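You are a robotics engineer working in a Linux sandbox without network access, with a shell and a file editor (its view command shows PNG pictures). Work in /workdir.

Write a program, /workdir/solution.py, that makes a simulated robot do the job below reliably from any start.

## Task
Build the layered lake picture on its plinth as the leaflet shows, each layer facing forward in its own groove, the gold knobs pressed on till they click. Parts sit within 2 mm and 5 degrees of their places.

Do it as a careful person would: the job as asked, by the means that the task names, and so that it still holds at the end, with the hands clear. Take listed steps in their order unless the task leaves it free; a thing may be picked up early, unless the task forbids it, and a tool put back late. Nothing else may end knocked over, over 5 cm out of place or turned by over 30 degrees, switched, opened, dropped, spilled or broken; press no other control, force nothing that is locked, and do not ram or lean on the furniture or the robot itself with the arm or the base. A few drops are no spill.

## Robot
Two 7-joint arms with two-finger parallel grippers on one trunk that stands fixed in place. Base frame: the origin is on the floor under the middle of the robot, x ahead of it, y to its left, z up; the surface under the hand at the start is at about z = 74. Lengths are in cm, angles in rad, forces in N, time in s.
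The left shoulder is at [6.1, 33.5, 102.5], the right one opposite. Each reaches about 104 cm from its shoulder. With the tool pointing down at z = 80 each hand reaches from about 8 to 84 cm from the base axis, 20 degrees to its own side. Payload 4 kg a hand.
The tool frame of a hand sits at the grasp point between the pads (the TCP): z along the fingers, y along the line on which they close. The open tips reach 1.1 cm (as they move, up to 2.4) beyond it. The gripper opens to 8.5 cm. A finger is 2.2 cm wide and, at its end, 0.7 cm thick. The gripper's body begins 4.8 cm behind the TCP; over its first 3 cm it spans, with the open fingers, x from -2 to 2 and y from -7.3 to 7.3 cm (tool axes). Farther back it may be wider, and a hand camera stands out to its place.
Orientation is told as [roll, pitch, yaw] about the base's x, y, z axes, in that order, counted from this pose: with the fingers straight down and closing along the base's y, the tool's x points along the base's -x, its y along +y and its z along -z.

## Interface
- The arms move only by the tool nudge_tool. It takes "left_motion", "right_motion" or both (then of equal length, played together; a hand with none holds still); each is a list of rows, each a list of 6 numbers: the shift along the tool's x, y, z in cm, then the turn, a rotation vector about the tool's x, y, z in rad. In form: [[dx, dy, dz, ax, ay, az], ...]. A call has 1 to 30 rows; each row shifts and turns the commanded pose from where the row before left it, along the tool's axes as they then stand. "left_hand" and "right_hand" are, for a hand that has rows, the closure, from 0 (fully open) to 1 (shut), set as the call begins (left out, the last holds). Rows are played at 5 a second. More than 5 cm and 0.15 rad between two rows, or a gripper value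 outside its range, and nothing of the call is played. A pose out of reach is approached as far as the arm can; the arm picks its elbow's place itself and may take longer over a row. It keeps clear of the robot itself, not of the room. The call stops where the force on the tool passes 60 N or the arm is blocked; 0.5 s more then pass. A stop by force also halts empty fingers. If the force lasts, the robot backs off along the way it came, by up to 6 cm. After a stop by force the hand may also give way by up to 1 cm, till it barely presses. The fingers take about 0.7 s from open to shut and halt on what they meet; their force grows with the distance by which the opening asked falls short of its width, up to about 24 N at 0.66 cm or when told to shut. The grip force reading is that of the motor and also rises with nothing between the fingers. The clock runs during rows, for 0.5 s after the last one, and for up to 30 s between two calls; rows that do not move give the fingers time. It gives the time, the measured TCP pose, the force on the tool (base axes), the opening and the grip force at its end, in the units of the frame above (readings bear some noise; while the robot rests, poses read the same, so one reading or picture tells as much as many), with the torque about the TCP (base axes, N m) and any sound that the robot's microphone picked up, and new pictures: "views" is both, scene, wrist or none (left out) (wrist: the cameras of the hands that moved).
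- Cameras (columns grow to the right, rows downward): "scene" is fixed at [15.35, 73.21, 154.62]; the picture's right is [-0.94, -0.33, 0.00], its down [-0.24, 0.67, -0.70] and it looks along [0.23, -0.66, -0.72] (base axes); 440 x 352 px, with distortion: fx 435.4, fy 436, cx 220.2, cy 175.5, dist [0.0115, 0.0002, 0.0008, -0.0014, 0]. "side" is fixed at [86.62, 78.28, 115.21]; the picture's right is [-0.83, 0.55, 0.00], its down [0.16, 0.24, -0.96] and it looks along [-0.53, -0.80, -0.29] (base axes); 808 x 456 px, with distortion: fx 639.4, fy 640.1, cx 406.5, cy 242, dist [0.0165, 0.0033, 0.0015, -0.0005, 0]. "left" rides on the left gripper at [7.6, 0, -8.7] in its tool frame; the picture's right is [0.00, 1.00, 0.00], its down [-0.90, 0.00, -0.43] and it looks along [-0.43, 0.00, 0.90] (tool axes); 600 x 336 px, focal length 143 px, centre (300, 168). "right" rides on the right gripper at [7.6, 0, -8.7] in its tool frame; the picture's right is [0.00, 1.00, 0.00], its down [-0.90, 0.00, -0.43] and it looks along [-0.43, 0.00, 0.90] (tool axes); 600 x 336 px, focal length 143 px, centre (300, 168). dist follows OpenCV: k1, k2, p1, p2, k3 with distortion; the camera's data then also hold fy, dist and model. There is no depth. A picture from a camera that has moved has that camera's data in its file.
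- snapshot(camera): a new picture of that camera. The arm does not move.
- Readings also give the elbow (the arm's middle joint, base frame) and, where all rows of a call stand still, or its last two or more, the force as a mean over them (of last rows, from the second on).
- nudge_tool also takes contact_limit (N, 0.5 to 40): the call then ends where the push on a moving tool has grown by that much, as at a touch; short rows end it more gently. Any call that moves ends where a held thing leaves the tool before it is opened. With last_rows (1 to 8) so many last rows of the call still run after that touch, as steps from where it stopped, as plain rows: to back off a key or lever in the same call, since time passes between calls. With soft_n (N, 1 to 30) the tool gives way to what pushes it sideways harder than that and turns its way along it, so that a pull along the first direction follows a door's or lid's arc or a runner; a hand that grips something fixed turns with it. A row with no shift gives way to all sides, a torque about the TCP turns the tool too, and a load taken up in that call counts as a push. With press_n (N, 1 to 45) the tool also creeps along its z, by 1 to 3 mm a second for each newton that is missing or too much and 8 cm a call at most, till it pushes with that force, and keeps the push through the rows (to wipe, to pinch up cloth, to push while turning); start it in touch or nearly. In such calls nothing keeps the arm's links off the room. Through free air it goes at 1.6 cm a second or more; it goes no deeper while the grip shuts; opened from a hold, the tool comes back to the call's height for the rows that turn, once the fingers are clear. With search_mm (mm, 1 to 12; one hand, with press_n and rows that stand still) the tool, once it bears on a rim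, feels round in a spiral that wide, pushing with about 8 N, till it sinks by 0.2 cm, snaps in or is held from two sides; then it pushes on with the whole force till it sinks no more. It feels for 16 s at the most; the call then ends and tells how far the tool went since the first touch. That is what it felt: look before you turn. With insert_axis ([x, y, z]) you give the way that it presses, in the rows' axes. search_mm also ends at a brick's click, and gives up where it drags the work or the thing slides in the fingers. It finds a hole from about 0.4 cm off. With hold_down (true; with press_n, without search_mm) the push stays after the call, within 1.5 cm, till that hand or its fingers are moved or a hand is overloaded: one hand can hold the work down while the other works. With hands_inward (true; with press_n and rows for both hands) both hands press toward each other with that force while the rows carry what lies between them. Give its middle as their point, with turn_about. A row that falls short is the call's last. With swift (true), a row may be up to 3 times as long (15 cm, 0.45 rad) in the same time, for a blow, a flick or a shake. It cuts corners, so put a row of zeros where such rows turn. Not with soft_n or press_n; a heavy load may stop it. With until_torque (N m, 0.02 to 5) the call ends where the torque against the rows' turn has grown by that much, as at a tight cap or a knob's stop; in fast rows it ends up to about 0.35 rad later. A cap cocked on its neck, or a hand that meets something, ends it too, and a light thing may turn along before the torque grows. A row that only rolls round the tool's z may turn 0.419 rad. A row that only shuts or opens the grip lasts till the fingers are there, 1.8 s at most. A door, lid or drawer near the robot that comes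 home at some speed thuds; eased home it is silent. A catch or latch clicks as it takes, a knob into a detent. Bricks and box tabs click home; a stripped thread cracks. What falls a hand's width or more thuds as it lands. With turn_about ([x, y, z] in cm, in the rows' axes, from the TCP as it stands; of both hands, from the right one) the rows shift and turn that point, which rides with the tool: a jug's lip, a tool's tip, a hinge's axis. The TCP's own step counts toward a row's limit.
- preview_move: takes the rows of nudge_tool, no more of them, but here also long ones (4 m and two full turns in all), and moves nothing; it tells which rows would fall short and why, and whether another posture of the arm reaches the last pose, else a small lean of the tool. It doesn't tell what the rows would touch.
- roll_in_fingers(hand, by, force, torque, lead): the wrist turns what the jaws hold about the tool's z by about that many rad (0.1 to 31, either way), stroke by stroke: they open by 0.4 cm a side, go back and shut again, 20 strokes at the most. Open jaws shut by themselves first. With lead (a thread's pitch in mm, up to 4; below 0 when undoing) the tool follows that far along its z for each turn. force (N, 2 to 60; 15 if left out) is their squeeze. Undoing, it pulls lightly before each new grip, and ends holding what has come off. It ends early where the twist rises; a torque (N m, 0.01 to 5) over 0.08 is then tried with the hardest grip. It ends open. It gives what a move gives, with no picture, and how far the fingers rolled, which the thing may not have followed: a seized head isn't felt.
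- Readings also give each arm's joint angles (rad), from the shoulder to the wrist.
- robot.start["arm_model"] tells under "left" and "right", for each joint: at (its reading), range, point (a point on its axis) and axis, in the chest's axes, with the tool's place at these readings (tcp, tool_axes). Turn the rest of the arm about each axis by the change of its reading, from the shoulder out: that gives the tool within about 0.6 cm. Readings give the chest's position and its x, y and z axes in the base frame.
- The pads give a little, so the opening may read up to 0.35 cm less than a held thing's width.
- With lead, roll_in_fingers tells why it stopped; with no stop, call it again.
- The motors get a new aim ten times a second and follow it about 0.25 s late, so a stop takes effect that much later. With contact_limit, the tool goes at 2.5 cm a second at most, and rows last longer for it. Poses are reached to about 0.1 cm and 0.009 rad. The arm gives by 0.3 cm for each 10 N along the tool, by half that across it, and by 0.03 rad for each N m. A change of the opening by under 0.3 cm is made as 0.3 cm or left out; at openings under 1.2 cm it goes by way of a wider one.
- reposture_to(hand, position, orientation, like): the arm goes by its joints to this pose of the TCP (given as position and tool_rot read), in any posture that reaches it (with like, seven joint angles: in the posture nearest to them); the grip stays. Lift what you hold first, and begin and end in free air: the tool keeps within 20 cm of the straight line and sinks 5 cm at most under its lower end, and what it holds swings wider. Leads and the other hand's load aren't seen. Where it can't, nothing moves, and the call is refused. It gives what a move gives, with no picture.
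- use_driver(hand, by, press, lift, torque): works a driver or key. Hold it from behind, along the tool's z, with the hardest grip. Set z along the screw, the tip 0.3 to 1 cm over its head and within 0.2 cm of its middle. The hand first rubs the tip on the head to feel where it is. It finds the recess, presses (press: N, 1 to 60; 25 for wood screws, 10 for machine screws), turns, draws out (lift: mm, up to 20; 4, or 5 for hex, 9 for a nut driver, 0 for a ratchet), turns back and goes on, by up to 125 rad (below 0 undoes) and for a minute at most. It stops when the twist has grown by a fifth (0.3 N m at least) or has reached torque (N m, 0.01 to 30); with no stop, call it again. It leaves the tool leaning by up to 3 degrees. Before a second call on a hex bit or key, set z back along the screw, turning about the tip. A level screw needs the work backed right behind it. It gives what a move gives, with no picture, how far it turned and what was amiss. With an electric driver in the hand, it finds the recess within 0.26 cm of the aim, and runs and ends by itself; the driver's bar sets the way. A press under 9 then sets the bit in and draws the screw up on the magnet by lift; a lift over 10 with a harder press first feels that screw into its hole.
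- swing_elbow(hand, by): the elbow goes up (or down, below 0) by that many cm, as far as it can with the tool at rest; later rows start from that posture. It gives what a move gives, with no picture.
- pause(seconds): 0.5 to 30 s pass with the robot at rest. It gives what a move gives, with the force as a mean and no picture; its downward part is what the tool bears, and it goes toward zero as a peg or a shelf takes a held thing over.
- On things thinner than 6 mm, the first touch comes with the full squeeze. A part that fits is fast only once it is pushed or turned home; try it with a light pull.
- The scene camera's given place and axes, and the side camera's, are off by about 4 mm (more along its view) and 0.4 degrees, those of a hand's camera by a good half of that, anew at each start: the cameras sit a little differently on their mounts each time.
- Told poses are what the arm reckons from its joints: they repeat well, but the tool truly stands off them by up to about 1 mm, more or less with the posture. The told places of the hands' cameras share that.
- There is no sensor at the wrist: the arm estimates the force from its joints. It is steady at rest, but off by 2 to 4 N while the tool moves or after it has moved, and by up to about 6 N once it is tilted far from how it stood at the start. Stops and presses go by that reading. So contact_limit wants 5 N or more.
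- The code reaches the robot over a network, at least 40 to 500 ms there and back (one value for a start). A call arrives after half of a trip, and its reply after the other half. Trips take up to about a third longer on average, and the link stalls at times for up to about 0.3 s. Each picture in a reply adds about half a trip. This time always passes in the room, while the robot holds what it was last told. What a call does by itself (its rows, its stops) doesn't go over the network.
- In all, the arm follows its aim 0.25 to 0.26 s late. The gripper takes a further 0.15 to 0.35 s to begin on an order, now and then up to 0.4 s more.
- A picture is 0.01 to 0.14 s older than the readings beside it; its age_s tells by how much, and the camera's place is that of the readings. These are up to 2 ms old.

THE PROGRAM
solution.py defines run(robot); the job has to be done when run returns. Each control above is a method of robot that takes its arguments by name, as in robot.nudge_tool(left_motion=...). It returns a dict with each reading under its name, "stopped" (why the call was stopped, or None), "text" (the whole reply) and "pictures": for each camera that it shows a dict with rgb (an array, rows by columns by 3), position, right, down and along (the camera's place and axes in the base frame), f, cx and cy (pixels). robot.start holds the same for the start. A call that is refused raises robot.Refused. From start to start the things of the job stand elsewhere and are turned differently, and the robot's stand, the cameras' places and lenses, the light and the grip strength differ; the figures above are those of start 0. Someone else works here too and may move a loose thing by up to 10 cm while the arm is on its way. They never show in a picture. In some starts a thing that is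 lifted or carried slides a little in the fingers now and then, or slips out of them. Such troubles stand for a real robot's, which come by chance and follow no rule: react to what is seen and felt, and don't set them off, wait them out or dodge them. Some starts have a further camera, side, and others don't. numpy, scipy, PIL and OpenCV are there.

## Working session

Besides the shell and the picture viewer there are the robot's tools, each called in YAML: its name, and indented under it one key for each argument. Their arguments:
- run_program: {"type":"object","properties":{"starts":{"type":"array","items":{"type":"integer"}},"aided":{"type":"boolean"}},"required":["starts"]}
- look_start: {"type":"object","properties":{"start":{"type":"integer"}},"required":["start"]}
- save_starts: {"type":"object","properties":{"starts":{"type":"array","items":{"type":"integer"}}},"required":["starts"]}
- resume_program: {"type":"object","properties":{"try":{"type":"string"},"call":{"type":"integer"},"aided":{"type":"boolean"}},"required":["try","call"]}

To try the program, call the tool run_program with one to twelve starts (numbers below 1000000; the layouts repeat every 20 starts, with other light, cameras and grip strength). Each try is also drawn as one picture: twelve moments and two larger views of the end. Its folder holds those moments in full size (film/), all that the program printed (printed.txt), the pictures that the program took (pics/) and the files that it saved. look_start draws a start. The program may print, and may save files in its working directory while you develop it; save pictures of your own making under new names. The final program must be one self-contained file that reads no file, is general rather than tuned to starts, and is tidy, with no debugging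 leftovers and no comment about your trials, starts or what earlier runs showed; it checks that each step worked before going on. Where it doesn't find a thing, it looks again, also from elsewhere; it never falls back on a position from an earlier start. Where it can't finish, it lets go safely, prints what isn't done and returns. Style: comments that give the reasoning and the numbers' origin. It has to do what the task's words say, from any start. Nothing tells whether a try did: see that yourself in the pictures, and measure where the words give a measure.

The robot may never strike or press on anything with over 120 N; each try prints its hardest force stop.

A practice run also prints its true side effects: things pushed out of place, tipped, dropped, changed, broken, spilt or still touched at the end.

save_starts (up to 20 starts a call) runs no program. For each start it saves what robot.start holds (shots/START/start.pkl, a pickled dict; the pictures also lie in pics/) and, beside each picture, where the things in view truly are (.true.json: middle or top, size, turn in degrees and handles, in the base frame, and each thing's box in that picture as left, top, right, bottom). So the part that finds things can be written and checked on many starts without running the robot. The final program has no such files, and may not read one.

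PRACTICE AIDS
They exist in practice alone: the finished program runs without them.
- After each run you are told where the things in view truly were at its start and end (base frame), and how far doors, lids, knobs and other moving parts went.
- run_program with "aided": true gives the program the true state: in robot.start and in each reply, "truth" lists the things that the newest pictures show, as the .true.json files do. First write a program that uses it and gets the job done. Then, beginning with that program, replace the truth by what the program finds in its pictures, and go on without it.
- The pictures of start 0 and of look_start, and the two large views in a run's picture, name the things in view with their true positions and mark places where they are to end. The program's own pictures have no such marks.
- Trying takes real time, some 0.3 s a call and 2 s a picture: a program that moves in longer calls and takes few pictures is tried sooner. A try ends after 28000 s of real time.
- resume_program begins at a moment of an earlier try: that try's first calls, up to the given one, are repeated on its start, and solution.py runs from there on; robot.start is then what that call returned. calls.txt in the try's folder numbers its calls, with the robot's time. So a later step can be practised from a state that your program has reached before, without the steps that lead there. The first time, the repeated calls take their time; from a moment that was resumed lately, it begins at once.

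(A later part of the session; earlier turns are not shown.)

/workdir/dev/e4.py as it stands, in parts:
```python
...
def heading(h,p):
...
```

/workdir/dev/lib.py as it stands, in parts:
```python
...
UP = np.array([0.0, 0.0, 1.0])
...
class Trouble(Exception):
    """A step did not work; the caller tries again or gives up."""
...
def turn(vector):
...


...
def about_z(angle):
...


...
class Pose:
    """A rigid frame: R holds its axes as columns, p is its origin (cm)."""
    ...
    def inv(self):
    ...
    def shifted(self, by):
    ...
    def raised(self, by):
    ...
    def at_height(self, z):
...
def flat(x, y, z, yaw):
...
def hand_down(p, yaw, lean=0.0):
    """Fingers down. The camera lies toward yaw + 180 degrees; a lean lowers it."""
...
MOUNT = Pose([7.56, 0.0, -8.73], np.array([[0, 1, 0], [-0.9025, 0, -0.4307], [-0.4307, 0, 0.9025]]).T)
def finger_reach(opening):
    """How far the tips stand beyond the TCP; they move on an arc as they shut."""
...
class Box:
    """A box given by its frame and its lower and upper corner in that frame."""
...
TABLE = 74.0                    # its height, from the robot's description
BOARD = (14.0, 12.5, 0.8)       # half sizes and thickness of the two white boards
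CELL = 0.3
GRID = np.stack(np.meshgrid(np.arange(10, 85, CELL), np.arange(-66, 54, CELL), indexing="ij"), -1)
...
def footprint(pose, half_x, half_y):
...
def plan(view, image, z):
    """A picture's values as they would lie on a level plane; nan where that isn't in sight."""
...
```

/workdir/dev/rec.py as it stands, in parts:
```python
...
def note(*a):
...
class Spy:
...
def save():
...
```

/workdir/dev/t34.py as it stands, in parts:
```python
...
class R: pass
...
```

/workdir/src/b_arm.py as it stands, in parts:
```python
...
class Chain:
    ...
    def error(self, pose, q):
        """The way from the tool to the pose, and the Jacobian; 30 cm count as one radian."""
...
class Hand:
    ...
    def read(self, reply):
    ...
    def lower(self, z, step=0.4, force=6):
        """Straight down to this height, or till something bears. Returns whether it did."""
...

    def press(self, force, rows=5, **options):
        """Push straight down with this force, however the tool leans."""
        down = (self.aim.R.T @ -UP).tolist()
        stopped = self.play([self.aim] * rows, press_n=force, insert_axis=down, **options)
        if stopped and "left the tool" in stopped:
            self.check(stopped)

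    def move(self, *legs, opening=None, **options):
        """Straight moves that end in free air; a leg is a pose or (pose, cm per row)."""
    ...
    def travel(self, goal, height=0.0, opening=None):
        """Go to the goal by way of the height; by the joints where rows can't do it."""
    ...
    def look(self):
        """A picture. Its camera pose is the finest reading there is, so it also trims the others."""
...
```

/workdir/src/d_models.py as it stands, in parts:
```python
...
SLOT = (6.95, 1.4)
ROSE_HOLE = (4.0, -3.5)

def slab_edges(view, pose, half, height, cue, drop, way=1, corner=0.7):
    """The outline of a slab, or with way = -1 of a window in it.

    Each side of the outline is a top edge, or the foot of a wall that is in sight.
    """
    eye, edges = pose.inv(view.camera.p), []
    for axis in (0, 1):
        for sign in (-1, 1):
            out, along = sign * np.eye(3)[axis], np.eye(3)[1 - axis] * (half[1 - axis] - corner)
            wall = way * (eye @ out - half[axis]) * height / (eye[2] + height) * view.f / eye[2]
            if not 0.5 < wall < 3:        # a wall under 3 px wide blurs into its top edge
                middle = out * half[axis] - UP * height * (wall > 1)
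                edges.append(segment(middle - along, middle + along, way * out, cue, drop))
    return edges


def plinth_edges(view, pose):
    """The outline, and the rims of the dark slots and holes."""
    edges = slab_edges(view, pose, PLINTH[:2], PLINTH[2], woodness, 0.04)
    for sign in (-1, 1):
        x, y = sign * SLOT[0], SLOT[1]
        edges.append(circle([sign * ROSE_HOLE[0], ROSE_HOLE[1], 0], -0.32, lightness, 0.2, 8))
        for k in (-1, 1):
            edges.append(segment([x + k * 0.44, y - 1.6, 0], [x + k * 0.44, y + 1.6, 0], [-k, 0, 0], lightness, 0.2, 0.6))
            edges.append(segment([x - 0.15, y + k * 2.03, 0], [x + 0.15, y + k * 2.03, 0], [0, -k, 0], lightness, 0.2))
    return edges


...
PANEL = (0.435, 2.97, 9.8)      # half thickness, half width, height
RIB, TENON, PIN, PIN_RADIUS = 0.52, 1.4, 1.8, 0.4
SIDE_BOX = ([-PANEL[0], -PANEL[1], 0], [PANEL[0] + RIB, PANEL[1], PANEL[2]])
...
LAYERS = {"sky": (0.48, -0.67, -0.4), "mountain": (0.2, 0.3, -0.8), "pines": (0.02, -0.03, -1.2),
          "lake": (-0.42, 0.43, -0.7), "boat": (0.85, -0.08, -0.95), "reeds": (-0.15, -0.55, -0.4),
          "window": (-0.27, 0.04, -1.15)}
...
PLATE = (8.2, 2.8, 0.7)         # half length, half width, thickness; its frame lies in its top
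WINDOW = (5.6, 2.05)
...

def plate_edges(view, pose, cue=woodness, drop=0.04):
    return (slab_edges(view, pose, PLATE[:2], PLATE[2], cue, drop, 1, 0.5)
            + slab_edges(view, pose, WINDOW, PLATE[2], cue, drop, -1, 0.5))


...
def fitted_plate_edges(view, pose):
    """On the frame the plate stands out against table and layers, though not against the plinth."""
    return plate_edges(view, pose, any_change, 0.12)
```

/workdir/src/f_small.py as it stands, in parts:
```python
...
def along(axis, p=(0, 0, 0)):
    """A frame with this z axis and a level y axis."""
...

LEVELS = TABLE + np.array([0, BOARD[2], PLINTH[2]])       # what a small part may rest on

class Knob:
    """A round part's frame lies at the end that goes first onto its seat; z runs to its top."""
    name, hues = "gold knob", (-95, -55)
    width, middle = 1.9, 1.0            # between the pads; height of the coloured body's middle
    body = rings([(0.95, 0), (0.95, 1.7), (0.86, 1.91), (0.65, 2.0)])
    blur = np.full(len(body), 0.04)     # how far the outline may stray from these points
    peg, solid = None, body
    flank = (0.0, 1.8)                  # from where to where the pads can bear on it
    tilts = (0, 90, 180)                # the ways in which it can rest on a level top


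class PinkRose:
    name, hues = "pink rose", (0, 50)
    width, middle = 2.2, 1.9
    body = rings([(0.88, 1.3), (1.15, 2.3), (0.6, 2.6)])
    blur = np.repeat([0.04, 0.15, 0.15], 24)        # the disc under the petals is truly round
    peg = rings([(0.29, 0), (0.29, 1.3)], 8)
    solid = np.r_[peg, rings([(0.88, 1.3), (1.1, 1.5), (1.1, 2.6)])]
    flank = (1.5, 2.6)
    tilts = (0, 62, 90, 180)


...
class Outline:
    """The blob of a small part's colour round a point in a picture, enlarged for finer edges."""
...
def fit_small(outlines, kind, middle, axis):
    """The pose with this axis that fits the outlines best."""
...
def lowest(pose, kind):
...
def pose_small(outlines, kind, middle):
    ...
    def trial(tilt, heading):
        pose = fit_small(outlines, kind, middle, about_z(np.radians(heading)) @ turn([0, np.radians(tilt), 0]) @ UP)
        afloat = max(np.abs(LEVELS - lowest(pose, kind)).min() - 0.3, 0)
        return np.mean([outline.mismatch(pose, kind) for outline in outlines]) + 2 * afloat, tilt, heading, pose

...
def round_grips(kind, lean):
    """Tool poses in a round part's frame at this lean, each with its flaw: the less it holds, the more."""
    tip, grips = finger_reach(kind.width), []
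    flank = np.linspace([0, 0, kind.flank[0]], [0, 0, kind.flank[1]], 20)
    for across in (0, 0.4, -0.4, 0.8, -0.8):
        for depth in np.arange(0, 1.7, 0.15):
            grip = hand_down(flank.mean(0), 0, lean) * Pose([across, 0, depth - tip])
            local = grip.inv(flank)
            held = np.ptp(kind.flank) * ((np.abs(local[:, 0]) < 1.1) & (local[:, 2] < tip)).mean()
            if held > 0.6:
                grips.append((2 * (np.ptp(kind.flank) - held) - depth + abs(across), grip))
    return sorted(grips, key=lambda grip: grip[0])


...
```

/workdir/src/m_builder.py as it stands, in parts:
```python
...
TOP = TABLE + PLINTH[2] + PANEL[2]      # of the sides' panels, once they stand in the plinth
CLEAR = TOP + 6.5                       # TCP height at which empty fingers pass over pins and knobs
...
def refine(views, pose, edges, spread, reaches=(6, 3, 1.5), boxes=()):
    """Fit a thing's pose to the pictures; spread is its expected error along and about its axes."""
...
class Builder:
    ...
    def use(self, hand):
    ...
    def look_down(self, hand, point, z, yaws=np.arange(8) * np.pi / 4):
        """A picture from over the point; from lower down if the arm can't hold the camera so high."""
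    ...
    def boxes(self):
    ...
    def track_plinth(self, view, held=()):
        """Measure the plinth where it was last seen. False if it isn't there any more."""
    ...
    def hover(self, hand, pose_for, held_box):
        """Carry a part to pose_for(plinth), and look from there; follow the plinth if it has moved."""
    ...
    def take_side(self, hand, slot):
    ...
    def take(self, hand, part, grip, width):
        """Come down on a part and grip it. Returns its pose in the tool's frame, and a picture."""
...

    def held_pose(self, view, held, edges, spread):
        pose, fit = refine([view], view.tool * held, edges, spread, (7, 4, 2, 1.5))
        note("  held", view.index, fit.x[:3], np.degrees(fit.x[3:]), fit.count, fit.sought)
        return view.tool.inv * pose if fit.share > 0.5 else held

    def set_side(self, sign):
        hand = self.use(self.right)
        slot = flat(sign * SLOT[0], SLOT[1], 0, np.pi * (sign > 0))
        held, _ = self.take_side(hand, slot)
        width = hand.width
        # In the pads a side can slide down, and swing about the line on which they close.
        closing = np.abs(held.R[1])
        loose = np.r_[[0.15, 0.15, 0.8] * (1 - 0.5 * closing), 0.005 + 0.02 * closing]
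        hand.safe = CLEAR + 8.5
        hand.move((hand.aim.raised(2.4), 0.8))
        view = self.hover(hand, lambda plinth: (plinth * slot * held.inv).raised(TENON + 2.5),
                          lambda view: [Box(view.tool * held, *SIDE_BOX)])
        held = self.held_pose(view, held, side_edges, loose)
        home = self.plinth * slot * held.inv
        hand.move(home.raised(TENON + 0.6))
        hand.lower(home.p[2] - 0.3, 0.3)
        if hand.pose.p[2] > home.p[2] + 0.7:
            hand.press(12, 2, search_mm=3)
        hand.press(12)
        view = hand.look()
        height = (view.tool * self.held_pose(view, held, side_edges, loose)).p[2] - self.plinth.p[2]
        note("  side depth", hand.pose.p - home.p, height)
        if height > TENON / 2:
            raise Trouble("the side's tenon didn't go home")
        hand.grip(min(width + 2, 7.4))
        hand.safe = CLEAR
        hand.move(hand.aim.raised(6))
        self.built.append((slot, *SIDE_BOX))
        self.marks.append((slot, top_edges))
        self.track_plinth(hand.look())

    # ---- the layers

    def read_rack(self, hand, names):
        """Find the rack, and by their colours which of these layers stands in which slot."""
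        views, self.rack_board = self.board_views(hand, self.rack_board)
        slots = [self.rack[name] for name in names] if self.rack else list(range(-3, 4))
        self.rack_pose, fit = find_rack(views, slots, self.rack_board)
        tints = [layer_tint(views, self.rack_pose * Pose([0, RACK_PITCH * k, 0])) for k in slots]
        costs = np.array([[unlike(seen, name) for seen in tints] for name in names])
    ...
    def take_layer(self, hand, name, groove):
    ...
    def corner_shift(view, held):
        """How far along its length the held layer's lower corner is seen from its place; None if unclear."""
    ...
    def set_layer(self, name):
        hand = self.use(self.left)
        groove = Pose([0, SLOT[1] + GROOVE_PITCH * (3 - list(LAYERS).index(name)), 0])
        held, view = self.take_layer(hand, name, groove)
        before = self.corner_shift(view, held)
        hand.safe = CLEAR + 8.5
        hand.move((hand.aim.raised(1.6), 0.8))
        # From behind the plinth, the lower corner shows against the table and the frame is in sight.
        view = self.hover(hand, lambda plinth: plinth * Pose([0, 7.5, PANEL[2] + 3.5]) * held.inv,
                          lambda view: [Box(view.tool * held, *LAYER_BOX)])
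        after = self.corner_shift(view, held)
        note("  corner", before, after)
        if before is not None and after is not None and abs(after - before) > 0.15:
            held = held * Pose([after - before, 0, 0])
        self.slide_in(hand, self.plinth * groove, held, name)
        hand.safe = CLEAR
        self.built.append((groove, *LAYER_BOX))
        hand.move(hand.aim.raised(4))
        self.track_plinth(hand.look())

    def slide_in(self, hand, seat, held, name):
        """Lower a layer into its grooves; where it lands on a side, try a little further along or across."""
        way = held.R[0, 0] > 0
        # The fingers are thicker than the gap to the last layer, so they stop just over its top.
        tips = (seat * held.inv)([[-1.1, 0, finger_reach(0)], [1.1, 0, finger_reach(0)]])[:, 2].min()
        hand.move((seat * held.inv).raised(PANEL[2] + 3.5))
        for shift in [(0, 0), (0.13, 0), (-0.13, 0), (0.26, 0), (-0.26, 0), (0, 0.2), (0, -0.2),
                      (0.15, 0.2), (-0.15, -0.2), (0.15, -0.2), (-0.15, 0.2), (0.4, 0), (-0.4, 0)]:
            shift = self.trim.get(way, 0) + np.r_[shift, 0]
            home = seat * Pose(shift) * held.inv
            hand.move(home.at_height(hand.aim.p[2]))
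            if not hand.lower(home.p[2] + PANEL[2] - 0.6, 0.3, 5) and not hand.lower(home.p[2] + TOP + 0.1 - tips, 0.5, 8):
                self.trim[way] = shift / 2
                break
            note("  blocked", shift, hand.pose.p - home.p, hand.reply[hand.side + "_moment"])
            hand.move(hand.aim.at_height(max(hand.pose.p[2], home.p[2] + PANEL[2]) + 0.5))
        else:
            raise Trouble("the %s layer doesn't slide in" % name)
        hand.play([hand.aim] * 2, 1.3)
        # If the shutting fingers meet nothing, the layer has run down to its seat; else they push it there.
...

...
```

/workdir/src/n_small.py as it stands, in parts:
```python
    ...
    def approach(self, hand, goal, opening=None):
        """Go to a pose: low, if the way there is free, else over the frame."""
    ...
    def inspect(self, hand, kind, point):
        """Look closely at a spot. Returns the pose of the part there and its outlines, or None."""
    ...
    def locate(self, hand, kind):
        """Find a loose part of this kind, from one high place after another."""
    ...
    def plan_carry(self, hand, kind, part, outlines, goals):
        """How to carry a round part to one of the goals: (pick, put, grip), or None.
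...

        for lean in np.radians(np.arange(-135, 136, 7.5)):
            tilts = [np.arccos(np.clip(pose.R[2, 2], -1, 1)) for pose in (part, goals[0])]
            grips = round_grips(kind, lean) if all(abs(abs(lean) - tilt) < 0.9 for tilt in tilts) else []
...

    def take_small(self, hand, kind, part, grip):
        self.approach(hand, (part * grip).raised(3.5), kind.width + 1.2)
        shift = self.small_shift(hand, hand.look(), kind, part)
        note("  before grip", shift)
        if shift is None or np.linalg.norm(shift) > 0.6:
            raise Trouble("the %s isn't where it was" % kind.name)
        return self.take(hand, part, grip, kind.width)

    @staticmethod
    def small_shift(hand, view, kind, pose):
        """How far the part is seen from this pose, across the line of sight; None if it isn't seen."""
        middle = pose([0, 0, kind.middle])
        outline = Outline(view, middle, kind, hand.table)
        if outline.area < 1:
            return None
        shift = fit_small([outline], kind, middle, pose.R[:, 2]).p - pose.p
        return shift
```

```bash
cd /workdir && grep -v '^   #' runs/014_start37/notes.txt | cut -c1-250
```

```text
  plinth 0 [-0.04 -0.1   0.01] 0.75 [0.01 0.02] 72 77
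poke [-0.16 -0.16] [-0.09 -0.1 ] -> [-0.08 -0.08] z -0.02 [-0.1  0.7  0.7] True  1.9
poke [-0.16 -0.08] [-0.2  -0.02] -> [-0.18 -0.02] z -0.02 [-2.2  0.2 -1.2] True  1.7
poke [-0.16  0.  ] [-0.12  0.01] -> [-0.14  0.02] z -0.01 [-1.2  0.4 -0.1] True  2.0
poke [-0.16  0.08] [-0.16  0.02] -> [-0.14  0.14] z 0.01 [-1.2  0.3 -0.3] True  1.6
poke [-0.16  0.16] [-0.09  0.15] -> [-0.13  0.19] z -0.01 [-0.2 -0.2 -0.2] True  1.7
poke [-0.16  0.24] [-0.2   0.22] -> [-0.19  0.31] z -0.01 [-0.7 -0.4  0.7] True  1.7
poke [-0.08  0.24] [-0.1   0.24] -> [-0.09  0.28] z -0.27 [-0.5 -0.8 -0.8] True  2.1
poke [-0.08  0.16] [-0.1   0.11] -> [-0.05  0.18] z -0.29 [-0.6 -0.7  2. ] False  1.4
poke [-0.08  0.08] [-0.07  0.14] -> [-0.08  0.14] z -0.28 [-0.6 -0.1  2.8] False  1.7
poke [-0.08  0.  ] [-0.04  0.03] -> [-0.06  0.07] z -0.27 [-1.6 -0.4  2.7] False  1.5
poke [-0.08 -0.08] [-0.1  -0.07] -> [-0.02 -0.07] z -0.29 [-0.8 -0.4  2.4] False  1.6
poke [-0.08 -0.16] [-0.08 -0.16] -> [-0.06 -0.12] z -0.29 [-1.  -0.8  2.9] False  1.6
poke [ 0.   -0.16] [ 0.08 -0.14] -> [ 0.04 -0.13] z -0.28 [-1.4 -1.2  3.2] False  1.7
poke [ 0.   -0.08] [-0.05 -0.04] -> [ 0.   -0.03] z -0.31 [ 0.5 -1.4  3.1] False IN 1.5
poke [0. 0.] [0.07 0.03] -> [0.07 0.  ] z -0.27 [-0.5  0.8  2.7] False  1.6
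poke [0.   0.08] [0.   0.13] -> [0.01 0.16] z -0.28 [-0.1  0.7  1.7] False  1.6
poke [0.   0.16] [-0.03  0.16] -> [0.02 0.22] z -0.28 [-1.1 -0.2  2.7] False  1.7
poke [0.   0.24] [0.02 0.2 ] -> [0.03 0.25] z -0.31 [-0.7 -0.5  3.6] False IN 1.6
poke [0.08 0.24] [0.08 0.33] -> [0.07 0.33] z -0.27 [-1.6 -0.6  3. ] False  1.7
poke [0.08 0.16] [0.06 0.17] -> [0.1  0.19] z -0.29 [-1.1 -0.6  3. ] False  1.7
poke [0.08 0.08] [0.15 0.08] -> [0.18 0.08] z -0.37 [-0.3  0.3  2. ] False IN 1.5
poke [0.08 0.  ] [0.11 0.02] -> [0.15 0.05] z -0.34 [-1.5 -0.2  1.3] False IN 1.7
poke [ 0.08 -0.08] [ 0.05 -0.08] -> [ 0.07 -0.03] z -0.29 [-1.2 -1.3  2.8] False  1.7
poke [ 0.08 -0.16] [ 0.13 -0.1 ] -> [ 0.08 -0.14] z -0.31 [-1.7 -0.2  3.5] False IN 1.4
poke [ 0.16 -0.16] [ 0.22 -0.17] -> [ 0.16 -0.12] z -0.29 [-0.3 -0.8  2.3] False  1.6
poke [ 0.16 -0.08] [0.17 0.  ] -> [ 0.18 -0.02] z -0.34 [1.  0.4 1.8] False IN 1.7
poke [0.16 0.  ] [ 0.14 -0.06] -> [ 0.17 -0.01] z -0.39 [-0.8 -0.2  0.9] False IN 1.7
poke [0.16 0.08] [0.16 0.1 ] -> [0.16 0.12] z -0.48 [ 0.2 -1.1 -0.2] False IN 1.6
poke [0.16 0.16] [0.2  0.17] -> [0.2  0.17] z -0.53 [-0.2 -0.6 -0.7] False IN 1.6
poke [0.16 0.24] [0.15 0.27] -> [0.18 0.32] z -0.29 [-0.9 -0.7  2.8] False  1.5
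poke [0.24 0.24] [0.24 0.18] -> [0.24 0.28] z -0.34 [-1.   0.4  1.8] False IN 1.5
poke [0.24 0.16] [0.29 0.17] -> [0.25 0.16] z -0.34 [-0.7 -0.5  1.7] False IN 1.4
poke [0.24 0.08] [0.24 0.06] -> [0.22 0.11] z -0.46 [ 0.5 -0.3 -0.1] False IN 1.7
poke [0.24 0.  ] [0.26 0.06] -> [0.25 0.01] z -0.49 [-0.5  0.3 -0.3] False IN 1.4
poke [ 0.24 -0.08] [ 0.32 -0.06] -> [ 0.25 -0.03] z -0.28 [-2.1 -0.6  2.7] False  1.5
poke [ 0.24 -0.16] [ 0.23 -0.12] -> [ 0.24 -0.1 ] z -0.30 [-1.  -0.6  2. ] False IN 1.7
centre [0.17 0.07]
  ~true in hand 1 gold knob [-0.09 -0.02  1.14] tilt 1
  plinth 1 [0.02 0.03 0.  ] 0.09 [0.01 0.02] 64 73
search 5 10 (0.15, 0) [-0.09  0.39] z -1.09 [-0.7 -0.9  0.3] 15.3s the right tool went since the first touch: [-0.27, 0.3, -0.81] | stopped in row 2 (right hand): it sank and bears again, or is held from two sides
  ~true in hand 2 gold knob [-0.08  0.04  1.16] tilt 1
  plinth 2 [-0.04 -0.07  0.01] -0.32 [0.02 0.02] 65 75
search 5 10 (-0.1, 0.15) [ 0.15 -0.34] z -0.24 [-0.1  3.2  6.4] 17.3s the right tool went since the first touch: [0.19, -0.53, 0.02]
  ~true in hand 3 gold knob [-0.11  0.05  1.16] tilt 0
  plinth 3 [-0.    0.03 -0.  ] -0.19 [0.02 0.02] 59 64
search 3 10 (0, -0.12) [0.06 0.13] z -1.07 [-2.6 -1.4  8.1] 17.8s the right tool went since the first touch: [-0.03, 0.18, 0.02]
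  ~true in hand 4 gold knob [-0.08  0.04  1.12] tilt 0
  plinth 4 [ 0.01  0.05 -0.02] 0.21 [0.02 0.02] 64 71
search 7 10 (-0.15, -0.1) [-0.7  -0.22] z -0.15 [2.4 0.9 8.1] 17.0s the right tool went since the first touch: [-0.53, -0.17, 0.12]
  ~true in hand 5 gold knob [-0.12  0.05  1.12] tilt 1
  plinth 5 [ 0.05 -0.07  0.02] 0.08 [0.01 0.01] 77 82
search 5 5 (0.1, 0.15) [-0.3   0.37] z -0.99 [ 1.7 -3.2  3.8] 17.8s the right tool went since the first touch: [-0.45, 0.24, 0.12]
  ~true in hand 6 gold knob [-0.13  0.06  1.09] tilt 0
  plinth 6 [-0.03  0.02  0.02] 0.09 [0.01 0.01] 82 85
search 3 5 (-0.12, 0) [0.05 0.29] z -0.22 [-2.8 -0.6  5. ] 17.0s the right tool went since the first touch: [0.09, 0.22, 0.04]
  ~true in hand 7 gold knob [-0.06  0.02  1.17] tilt 0
  plinth 7 [-0.04  0.02 -0.02] -0.41 [0.02 0.02] 69 74
```

```bash
cd /workdir && python3 - <<'EOF'
s=open('src/d_models.py').read()
s=s.replace('''def slab_edges(view, pose, half, height, cue, drop, way=1, corner=0.7):
    """The outline of a slab, or with way = -1 of a window in it.

    Each side of the outline is a top edge, or the foot of a wall that is in sight.
    """''','''def slab_edges(view, pose, half, height, cue, drop, way=1, corner=0.7, feet=True):
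    """The outline of a slab, or with way = -1 of a window in it.

    Each side of the outline is a top edge, or the foot of a wall that is in sight.
    """''').replace('''            if not 0.5 < wall < 3:        # a wall under 3 px wide blurs into its top edge
                middle = out * half[axis] - UP * height * (wall > 1)''','''            # A wall under 3 px wide blurs into its top edge.
            if wall < 0.5 or (wall > 3 if feet else wall < 1.5):
                middle = out * half[axis] - UP * height * (wall > 3)''')
s=s.replace('''def plate_edges(view, pose, cue=woodness, drop=0.04):
    return (slab_edges(view, pose, PLATE[:2], PLATE[2], cue, drop, 1, 0.5)
            + slab_edges(view, pose, WINDOW, PLATE[2], cue, drop, -1, 0.5))''','''def plate_edges(view, pose, cue=woodness, drop=0.04, feet=True):
    return (slab_edges(view, pose, PLATE[:2], PLATE[2], cue, drop, 1, 0.5, feet)
            + slab_edges(view, pose, WINDOW, PLATE[2], cue, drop, -1, 0.5, feet))''')
s=s.replace('''    """On the frame the plate stands out against table and layers, though not against the plinth."""
    return plate_edges(view, pose, any_change, 0.12)''','''    """On the frame the feet of the plate's walls are lost against the layers, so only top edges count."""
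    return plate_edges(view, pose, any_change, 0.12, False)''')
s=s.replace("-0.32, lightness, 0.2, 8))","-0.32, any_change, 0.2, 8))")
open('src/d_models.py','w').write(s)

s=open('src/f_small.py').read()
s=s.replace("np.arange(0, 1.7, 0.15)","np.arange(-0.3, 1.7, 0.15)").replace("if held > 0.6:","if held > 0.55:")
s=s.replace('''name, hues = "gold knob", (-95, -55)''','''name, hues = "gold knob", (-95, -58)''')
s=s.replace('''    flank = (0.0, 1.8)                  # from where to where the pads can bear on it
''','''    flank = (0.0, 1.8)                  # from where to where the pads can bear on it
    rests = (0, 90)                     # the ways in which it can safely be put down, the best first
''').replace('''    flank = (1.5, 2.6)
''','''    flank = (1.5, 2.6)
    rests = (62, 90)
''')
s+='''

def tilted(tilt, heading):
    """The direction that is tilted from the vertical by so many degrees, toward a heading."""
    return about_z(np.radians(heading)) @ turn([0, np.radians(tilt), 0]) @ UP


def tilt_of(pose):
    return np.degrees(np.arccos(np.clip(pose.R[2, 2], -1, 1)))


def seen_shift(hand, view, kind, pose):
    """How far a small part is seen from this pose, across the line of sight; None if it isn't seen."""
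    middle = pose([0, 0, kind.middle])
    outline = Outline(view, middle, kind, hand.table)
    return fit_small([outline], kind, middle, pose.R[:, 2]).p - pose.p if outline.area > 1 else None


def pattern(spacing, radius):
    """Level shifts on a honeycomb, the nearest first."""
    steps = np.arange(-8, 9)
    points = [spacing * np.array([i + j / 2, j * np.sqrt(3) / 2, 0]) for i in steps for j in steps]
    return sorted((p for p in points if np.linalg.norm(p) < radius), key=lambda p: np.hypot(p[0], 1.3 * p[1]))
'''
s=s.replace("about_z(np.radians(heading)) @ turn([0, np.radians(tilt), 0]) @ UP)\n        afloat","tilted(tilt, heading))\n        afloat")
open('src/f_small.py','w').write(s)

s=open('src/b_arm.py').read()
s=s.replace('''    def press(self, force''','''    def touch(self, z):
        """Lower a held part so slowly that it won't be pushed along in the pads. Returns the height reached."""
        self.lower(z, 0.1, 5)
        return self.pose.p[2]

    def feed(self, aim, rim, end, shifts):
        """Lower a part past a rim, down to the end (both heights of the TCP). Returns whether it went in.

        Where it lands on the rim it is lifted, and tried again at the next shift.
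        """
        ahead = about_z(aim.yaw)
        for shift in shifts:
            self.move(self.aim.at_height(rim + 0.35), aim.shifted(ahead @ shift).at_height(rim + 0.35))
            # 0.35 cm too deep means about 4 N, whatever the force reading does.
            self.lower(rim - 0.35, 0.15, 5)
            if self.pose.p[2] < rim - 0.15 and self.touch(end) < rim - 0.6 * (rim - end):
                note("  fed", shift, self.pose.p - aim.p, "%.2f %.2f" % (rim - self.pose.p[2], rim - end))
                return True
            note("  miss", shift, self.pose.p - aim.p, "%.2f" % (rim - self.pose.p[2]))
        return False

    def press(self, force''')
open('src/b_arm.py','w').write(s)

s=open('src/n_small.py').read()
s=s[:s.index('    def take_small(')]
s=s.replace('''            tilts = [np.arccos(np.clip(pose.R[2, 2], -1, 1)) for pose in (part, goals[0])]''','''            tilts = np.radians([tilt_of(part), tilt_of(goals[0])])''')
s=s.replace('''        for lean in np.radians(np.arange(-135, 136, 7.5)):''','''        for lean in np.radians(sorted(np.arange(-135, 136, 7.5), key=abs)):''')
s+='''
    def take_small(self, hand, kind, part, grip):
        self.approach(hand, (part * grip).raised(3.5), kind.width + 1.2)
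        shift = seen_shift(hand, hand.look(), kind, part)
        note("  before grip", shift)
        if shift is None or np.linalg.norm(shift) > 0.6:
            raise Trouble("the %s isn't where it was" % kind.name)
        held, view = self.take(hand, part, grip, kind.width)
        hand.safe = CLEAR + 2
        hand.move((hand.aim.raised(2), 0.7))
        return held, view

    def free_spot(self, hand, point):
        """A place near the point, well within reach, with bare and level ground all round it."""
        bare = np.nan_to_num(plan(self.overview, self.overview.colours.plain, TABLE + 0.4)) > 0.5
        on = footprint(self.board, BOARD[0] - 3, BOARD[1] - 3)
        off = ~footprint(self.board, BOARD[0] + 3, BOARD[1] + 3) & ~footprint(self.rack_board, BOARD[0] + 3, BOARD[1] + 3)
        room = ndimage.distance_transform_edt(ndimage.binary_closing(bare)) * CELL * (on | off)

        def distance(other):
            return np.linalg.norm(GRID - other[:2], axis=-1)

        cost = (0.2 * distance(point) + np.abs(distance(hand.chain.points[1]) - 40) + 8 * np.maximum(5 - room, 0)
                + 2 * np.maximum(22 - distance(self.plinth.p), 0) + 2 * np.maximum(34 - GRID[..., 0], 0)
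                + 2 * np.maximum(GRID[..., 0] + 12 - self.leaflet_x, 0) + 1000 * (room < 2.5))
        at = np.unravel_index(cost.argmin(), cost.shape)
        if room[at] < 2.5:
            raise Trouble("there is no free place on the table")
        return np.r_[GRID[at], TABLE + BOARD[2] * on[at]]

    @staticmethod
    def resting(kind, spot, tilt, heading):
        pose = along(tilted(tilt, heading))
        return pose.shifted(spot - [*pose([0, 0, kind.middle])[:2], lowest(pose, kind) - 0.05])

    def put_down(self, hand, kind, goal):
        """Set a held knob or rose down, the tool at this pose, and draw back."""
        hand.travel(goal.raised(2.2), hand.safe)
        hand.touch(goal.p[2])
        hand.grip(kind.width + 0.9)
        hand.safe = CLEAR
        hand.move(hand.aim.raised(4))

    def fetch_small(self, hand, kind, goal):
        """Pick up a part in a grip that will do at the goal; one that lies awkwardly is first turned over."""
        def onward(part, outlines):
            # Only a standing knob can be held deep enough in the pads for its pin.
            lying = kind is Knob and tilt_of(part) > 20
            return self.plan_carry(hand, kind, part, outlines, [self.resting(kind, spot, 0, 0) if lying else goal]), lying

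        found = self.locate(hand, kind)
        for _ in range(4):
            part, outlines = found
            spot = self.free_spot(hand, part.p)
            way, detour = onward(part, outlines)
            for tilt in kind.rests:
                if way is None:
                    rests = [self.resting(kind, spot, tilt, heading) for heading in range(0, 360 if tilt else 1, 45)]
                    good = [rest for rest in rests if onward(rest, [])[0]]
                    way, detour = self.plan_carry(hand, kind, part, outlines, good or rests), True
            if way is None:
                break
            pick, put, grip = way
            note("  way", detour, spot, "lean %.0f pick %.0f put %.0f" % (180 - tilt_of(grip), 180 - tilt_of(pick * grip), 180 - tilt_of(put * grip)), grip.R[2, 0] < 0, grip.inv([0, 0, np.mean(kind.flank)]))
            held, view = self.take_small(hand, kind, pick, grip)
            if not detour:
                return held, put, view
            self.put_down(hand, kind, put * held.inv)
            self.emptied = [point for point in self.emptied if np.linalg.norm(point - spot) > 3]
            found = self.inspect(hand, kind, put([0, 0, kind.middle]))
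            if found is None:
                break
        raise Trouble("the %s can't be gripped as it lies" % kind.name)

    def set_knob(self, sign):
        hand = self.use(self.right)
        top = Pose([0, SLOT[1], PANEL[2] + PLATE[2]])
        seat = top * Pose([sign * SLOT[0], 0, 0])
        held, put, first = self.fetch_small(hand, Knob, self.plinth * seat)
        grip = (self.plinth * seat).inv * put * held.inv
        # The frame has some play on the plinth, so the pin is found from the plate, seen from right above it.
        view = self.hover(hand, lambda plinth: (plinth * seat * grip * Pose(-MOUNT.p * [1, 1, 0])).raised(3.5),
                          lambda view: [Box(view.tool * held, [-1, -1, 0], [1, 1, 3.5])])
        plate, fit = refine([view], self.plinth * top, fitted_plate_edges, [0.15, 0.15, 0.03, 0, 0, 0.01], (3, 1.5))
        note("  plate", view.index, fit.x[:3], np.degrees(fit.x[5]), fit.error[:2], fit.count, fit.sought)
        note("  in hand", *[None if s is None else v.tool.R.T @ s for v in (first, view) for s in [seen_shift(hand, v, Knob, v.tool * held)]])
        home = plate * top.inv * seat * grip
        depth = PIN - PLATE[2]
        # A touch off the pin's middle tells how far the knob has slid in the pads.
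        aside = home.shifted(0.35 * home.R[:, 1])
        hand.move(aside.raised(3.5), aside.raised(depth + 2))
        rim = hand.touch(home.p[2] + depth - 0.25)
        note("  rim %.2f" % (rim - home.p[2] - depth))
        if not hand.feed(home, rim, max(rim - depth, home.p[2]) + 0.2, pattern(0.11, 0.4)):
            raise Trouble("the knob doesn't go on its pin")
        pin = (hand.pose * held).p
        hand.grip(Knob.width + 0.8)
        hand.safe = CLEAR
        hand.move(hand.aim.raised(3.5))
        self.crowns.append((seat, 2.0))
        # The pads would slide along the knob before it clicks, so their tips press it home.
        over = hand_down([*pin[:2], (self.plinth * seat).p[2] + 2.0 + finger_reach(0)], hand.aim.yaw + np.pi)
        hand.move(over.raised(1.5), opening=0)
        hand.grip(0)
        hand.lower(over.p[2] - 0.5, 0.2)
        note("  top", hand.pose.p - over.p, hand.reply["text"][-200:].split("\\n")[-1])
        for force in (12, 18, 24, 30, 36):
            hand.press(force, 5)
            note("  press", force, hand.pose.p - over.p, hand.force, [l for l in hand.reply["text"].split("\\n") if not l.startswith(("left", "right", "chest", "time"))], [k for k in hand.reply if not k.startswith(("left", "right", "chest", "time"))])
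        hand.move(hand.aim.raised(4))

    def set_rose(self, kind, sign):
        hand = self.use(self.right)
        seat = Pose([sign * ROSE_HOLE[0], ROSE_HOLE[1], -PEG])
        # The pads reach past the flower for a surer hold; the rose drops the last 0.55 cm by itself.
        held, put, first = self.fetch_small(hand, kind, (self.plinth * seat).raised(0.55))
        grip = (self.plinth * seat).inv * put.raised(-0.55) * held.inv
        view = self.hover(hand, lambda plinth: plinth * Pose([0, -3.5, PEG + 2.2]) * seat * grip,
                          lambda view: [Box(view.tool * held, [-1.2, -1.2, -1], [1.2, 1.2, 2.6])])
        plinth, fit = refine([view], self.plinth, plinth_edges, [0.15, 0.15, 0.03, 0, 0, 0.01], (3, 1.5), self.boxes())
        note("  front", view.index, fit.x[:3], np.degrees(fit.x[5]), fit.error[:2], fit.count, fit.sought)
        home = plinth * seat * grip
        # A touch beside the hole tells how far the rose has slid in the pads.
        aside = home.shifted(-sign * plinth.R[:, 0])
        hand.move(aside.raised(PEG + 2.2))
        rim = hand.touch(home.p[2] + PEG - 0.25)
        slid = rim - home.p[2] - PEG
        shifts = [seen_shift(hand, first, kind, first.tool * held), seen_shift(hand, view, kind, (view.tool * held).raised(-slid))]
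        note("  rim %.2f" % slid, *[None if s is None else v.tool.R.T @ s for v, s in zip((first, view), shifts)])
        end = max(rim - PEG, home.p[2] + 0.55) + 0.05
        if not hand.feed(home, rim, end, pattern(0.1, 0.05)):
            hand.press(9, 2, search_mm=4)
            note("  search", hand.pose.p - home.p, "%.2f %.2f" % (rim - hand.pose.p[2], rim - end))
            if hand.pose.p[2] > rim - 0.6 * (rim - end) and not hand.feed(home, rim, end, pattern(0.11, 0.4)):
                raise Trouble("the %s doesn't go into its hole" % kind.name)
        hand.grip(kind.width + 0.6)
        hand.safe = CLEAR
        hand.move(hand.aim.raised(3))
        self.crowns.append((seat, 2.6))
        # The lower edge of the shut fingertips feels for the flower's top.
        edge = min(([x, 0, finger_reach(0)] for x in (-1.1, 1.1)), key=lambda point: home(point)[2])
        over = home.shifted((plinth * seat)([0, 0, 2.6]) - home(edge))
        hand.move(over.raised(1.5), opening=0)
        hand.grip(0)
        note("  rose top %.2f" % (hand.touch(over.p[2] - 0.6) - over.p[2]))
        hand.move(hand.aim.raised(4))
        hand.look()
'''
open('src/n_small.py','w').write(s)
s=open('src/f_small.py').read()
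s=s.replace("LEVELS = TABLE","PEG = 1.3                                                 # the length of a rose's peg\nLEVELS = TABLE")
open('src/f_small.py','w').write(s)

s=open('src/m_builder.py').read()
a=s.index('    def held_pose('); b=s.index('    # ---- the layers')
s=s[:a]+'''    def held_pose(self, view, held, edges, spread):
        pose, fit = refine([view], view.tool * held, edges, spread, (7, 4, 2, 1.5))
        note("  held", view.index, fit.x[:3], np.degrees(fit.x[3:]), fit.count, fit.sought)
        return view.tool.inv * pose if fit.share > 0.5 else held

    def set_side(self, sign):
        hand = self.use(self.right)
        slot = flat(sign * SLOT[0], SLOT[1], 0, np.pi * (sign > 0))
        held, _ = self.take_side(hand, slot)
        width = hand.width
        hand.safe = CLEAR + 8.5
        hand.move((hand.aim.raised(2.4), 0.8))
        self.hover(hand, lambda plinth: (plinth * slot * held.inv).raised(TENON + 2.5),
                   lambda view: [Box(view.tool * held, *SIDE_BOX)])
        home = self.plinth * slot * held.inv
        # A touch beside the slot tells how far the side has slid in the pads.
        hand.move(home.shifted(-sign * 0.5 * self.plinth.R[:, 0]).raised(TENON + 2.5))
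        rim = hand.touch(home.p[2] + TENON - 0.25)
        note("  rim %.2f" % (rim - home.p[2] - TENON))
        if not hand.feed(home, rim, rim - TENON + 0.1, pattern(0.13, 0.45)):
            raise Trouble("the side's tenon doesn't go into its slot")
        hand.press(10)
        note("  side depth %.2f" % (rim - hand.pose.p[2]))
        hand.grip(min(width + 2, 7.4))
        hand.safe = CLEAR
        hand.move(hand.aim.raised(6))
        self.built.append((slot, *SIDE_BOX))
        self.marks.append((slot, top_edges))
        self.track_plinth(hand.look())

'''+s[b:]
s=s.replace('''        held, view = self.take_layer(hand, name, groove)
        before = self.corner_shift(view, held)
''','''        held, _ = self.take_layer(hand, name, groove)
''').replace('''        after = self.corner_shift(view, held)
        note("  corner", before, after)
        if before is not None and after is not None and abs(after - before) > 0.15:
            held = held * Pose([after - before, 0, 0])
''','''        note("  corner", self.corner_shift(view, held))
''').replace("home.p[2] + PANEL[2] - 0.6, 0.3, 5)","home.p[2] + PANEL[2] - 0.6, 0.3, 6)")
open('src/m_builder.py','w').write(s)
EOF
cat > dev/e8.py <<'EOF'

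LAYERS_TOO = False
def run(robot):
    robot=Spy(robot); b=Builder(robot)
    def attempt(f,*a):
        for k in range(3):
            note('==',f.__name__,a,'call',robot.n,'t%.0f'%robot.t)
            try: return f(*a)
            except Trouble as why:
                note('!!',f.__name__,a,why,robot.n); print('!!',f.__name__,a,why)
                for h in (b.left,b.right):
                    if isinstance(why,Lost): h.safe=CLEAR; h.sure=False; h.grip(3)
                    if h.safe>CLEAR or (h.closure==1 and h.width>0.1):
                        h.look(); h.move(h.aim.raised(6)); h.look(); raise
        raise Trouble('gave up')
    try:
        attempt(b.survey)
        for sign in sorted((-1,1),key=lambda s:-np.linalg.norm(b.plinth([s*7,0,0])-b.board.p)): attempt(b.set_side,sign)
        if LAYERS_TOO:
            for n in LAYERS: attempt(b.set_layer,n)
        attempt(b.set_plate)
        for s in (-1,1): attempt(b.set_knob,s)
        attempt(b.set_rose,GreenRose,1); attempt(b.set_rose,PinkRose,-1)
        b.look_down(b.right,b.plinth([0,-6,0]),TOP+20)
    except Exception:
        note(traceback.format_exc()[-700:])
    finally:
        save()
EOF
sh dev/mk.sh; python3 dev/t34.py; grep -n "def corner_shift" -B3 -A25 src/m_builder.py | head -50
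```

```text
0 pink rose [24.6, -17.8, 74.8] 62 NONE 0.1s
1 green rose [41.1, -19.2, 76.1] 0 1.0s lean -23.0 mid [ 0.   0.  -0.9] pick 23 80 put yaw 100
2 gold knob [31.6, -16.5, 75.8] 0 2.5s lean 0.0 mid [ 0.    0.   -0.75] pick 0 140 put yaw -180
3 gold knob [22.9, -6.1, 74.9] 87 NONE 0.0s
4 pink rose [30.1, -19.8, 76.4] 3 0.9s lean -23.0 mid [ 0.8  0.  -0.6] pick 23 -100 put yaw 100
5 green rose [37.2, -19.0, 75.6] 61 NONE 0.1s
6 gold knob [29.0, -10.8, 75.0] 0 1.5s lean 0.0 mid [ 0.    0.   -0.75] pick 0 140 put yaw 20
7 pink rose [31.2, -1.4, 75.3] 0 0.8s lean -23.0 mid [ 0.   0.  -0.9] pick 23 120 put yaw 100
8 green rose [41.0, -8.0, 76.1] 0 0.6s lean -23.0 mid [ 0.   0.  -0.9] pick 23 100 put yaw 100
9 gold knob [26.6, -20.9, 75.8] 0 2.1s lean 0.0 mid [ 0.    0.   -0.75] pick 0 180 put yaw -120
10 gold knob [24.9, -9.7, 75.8] 0 1.6s lean 0.0 mid [ 0.    0.   -0.75] pick 0 160 put yaw -140
11 pink rose [49.5, -9.8, 74.8] 62 0.1s lean 45.0 mid [-0.4   0.   -0.15] pick 23 -79 put yaw -80
12 green rose [39.2, -25.8, 76.1] 0 1.1s lean -23.0 mid [ 0.   0.  -0.9] pick 23 80 put yaw 100
13 gold knob [56.9, -9.7, 74.9] 90 NONE 0.0s
14 gold knob [44.3, -9.8, 74.9] 90 NONE 0.0s
15 pink rose [38.9, -4.8, 74.8] 62 0.1s lean 45.0 mid [ 0.    0.   -0.75] pick 17 -84 put yaw -80
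16 green rose [47.1, -1.3, 75.3] 0 0.7s lean -23.0 mid [ 0.   0.  -0.9] pick 23 100 put yaw 100
17 gold knob [22.6, -10.1, 74.9] 90 NONE 0.0s
18 gold knob [28.5, -8.1, 75.8] 0 3.0s lean 0.0 mid [ 0.    0.   -0.75] pick 0 100 put yaw 100
19 pink rose [47.2, -12.1, 75.3] 180 NONE 0.0s
20 green rose [35.8, -35.2, 76.1] 0 1.1s lean -23.0 mid [ 0.   0.  -0.9] pick 23 80 put yaw 100
21 gold knob [34.1, -26.8, 75.0] 0 3.1s lean 0.0 mid [ 0.8   0.   -0.75] pick 0 0 put yaw 0
22 gold knob [48.4, -27.7, 75.8] 0 2.6s lean 0.0 mid [ 0.    0.   -0.75] pick 0 100 put yaw 120
289-        raise Trouble("the %s layer isn't where it was" % name)
290-
291-    @staticmethod
292:    def corner_shift(view, held):
293-        """How far along its length the held layer's lower corner is seen from its place; None if unclear."""
294-        _, fit = refine([view], view.tool * held, layer_corner, [1, 0, 0, 0, 0, 0], (8, 3))
295-        return fit.x[0] if fit.share > 0.5 else None
296-
297-    def set_layer(self, name):
298-        hand = self.use(self.left)
299-        groove = Pose([0, SLOT[1] + GROOVE_PITCH * (3 - list(LAYERS).index(name)), 0])
300-        held, _ = self.take_layer(hand, name, groove)
301-        hand.safe = CLEAR + 8.5
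302-        hand.move((hand.aim.raised(1.6), 0.8))
303-        # From behind the plinth, the lower corner shows against the table and the frame is in sight.
304-        view = self.hover(hand, lambda plinth: plinth * Pose([0, 7.5, PANEL[2] + 3.5]) * held.inv,
305-                          lambda view: [Box(view.tool * held, *LAYER_BOX)])
306-        note("  corner", self.corner_shift(view, held))
307-        self.slide_in(hand, self.plinth * groove, held, name)
308-        hand.safe = CLEAR
309-        self.built.append((groove, *LAYER_BOX))
310-        hand.move(hand.aim.raised(4))
311-        self.track_plinth(hand.look())
312-
313-    def slide_in(self, hand, seat, held, name):
314-        """Lower a layer into its grooves; where it lands on a side, try a little further along or across."""
315-        way = held.R[0, 0] > 0
316-        # The fingers are thicker than the gap to the last layer, so they stop just over its top.
317-        tips = (seat * held.inv)([[-1.1, 0, finger_reach(0)], [1.1, 0, finger_reach(0)]])[:, 2].min()
```

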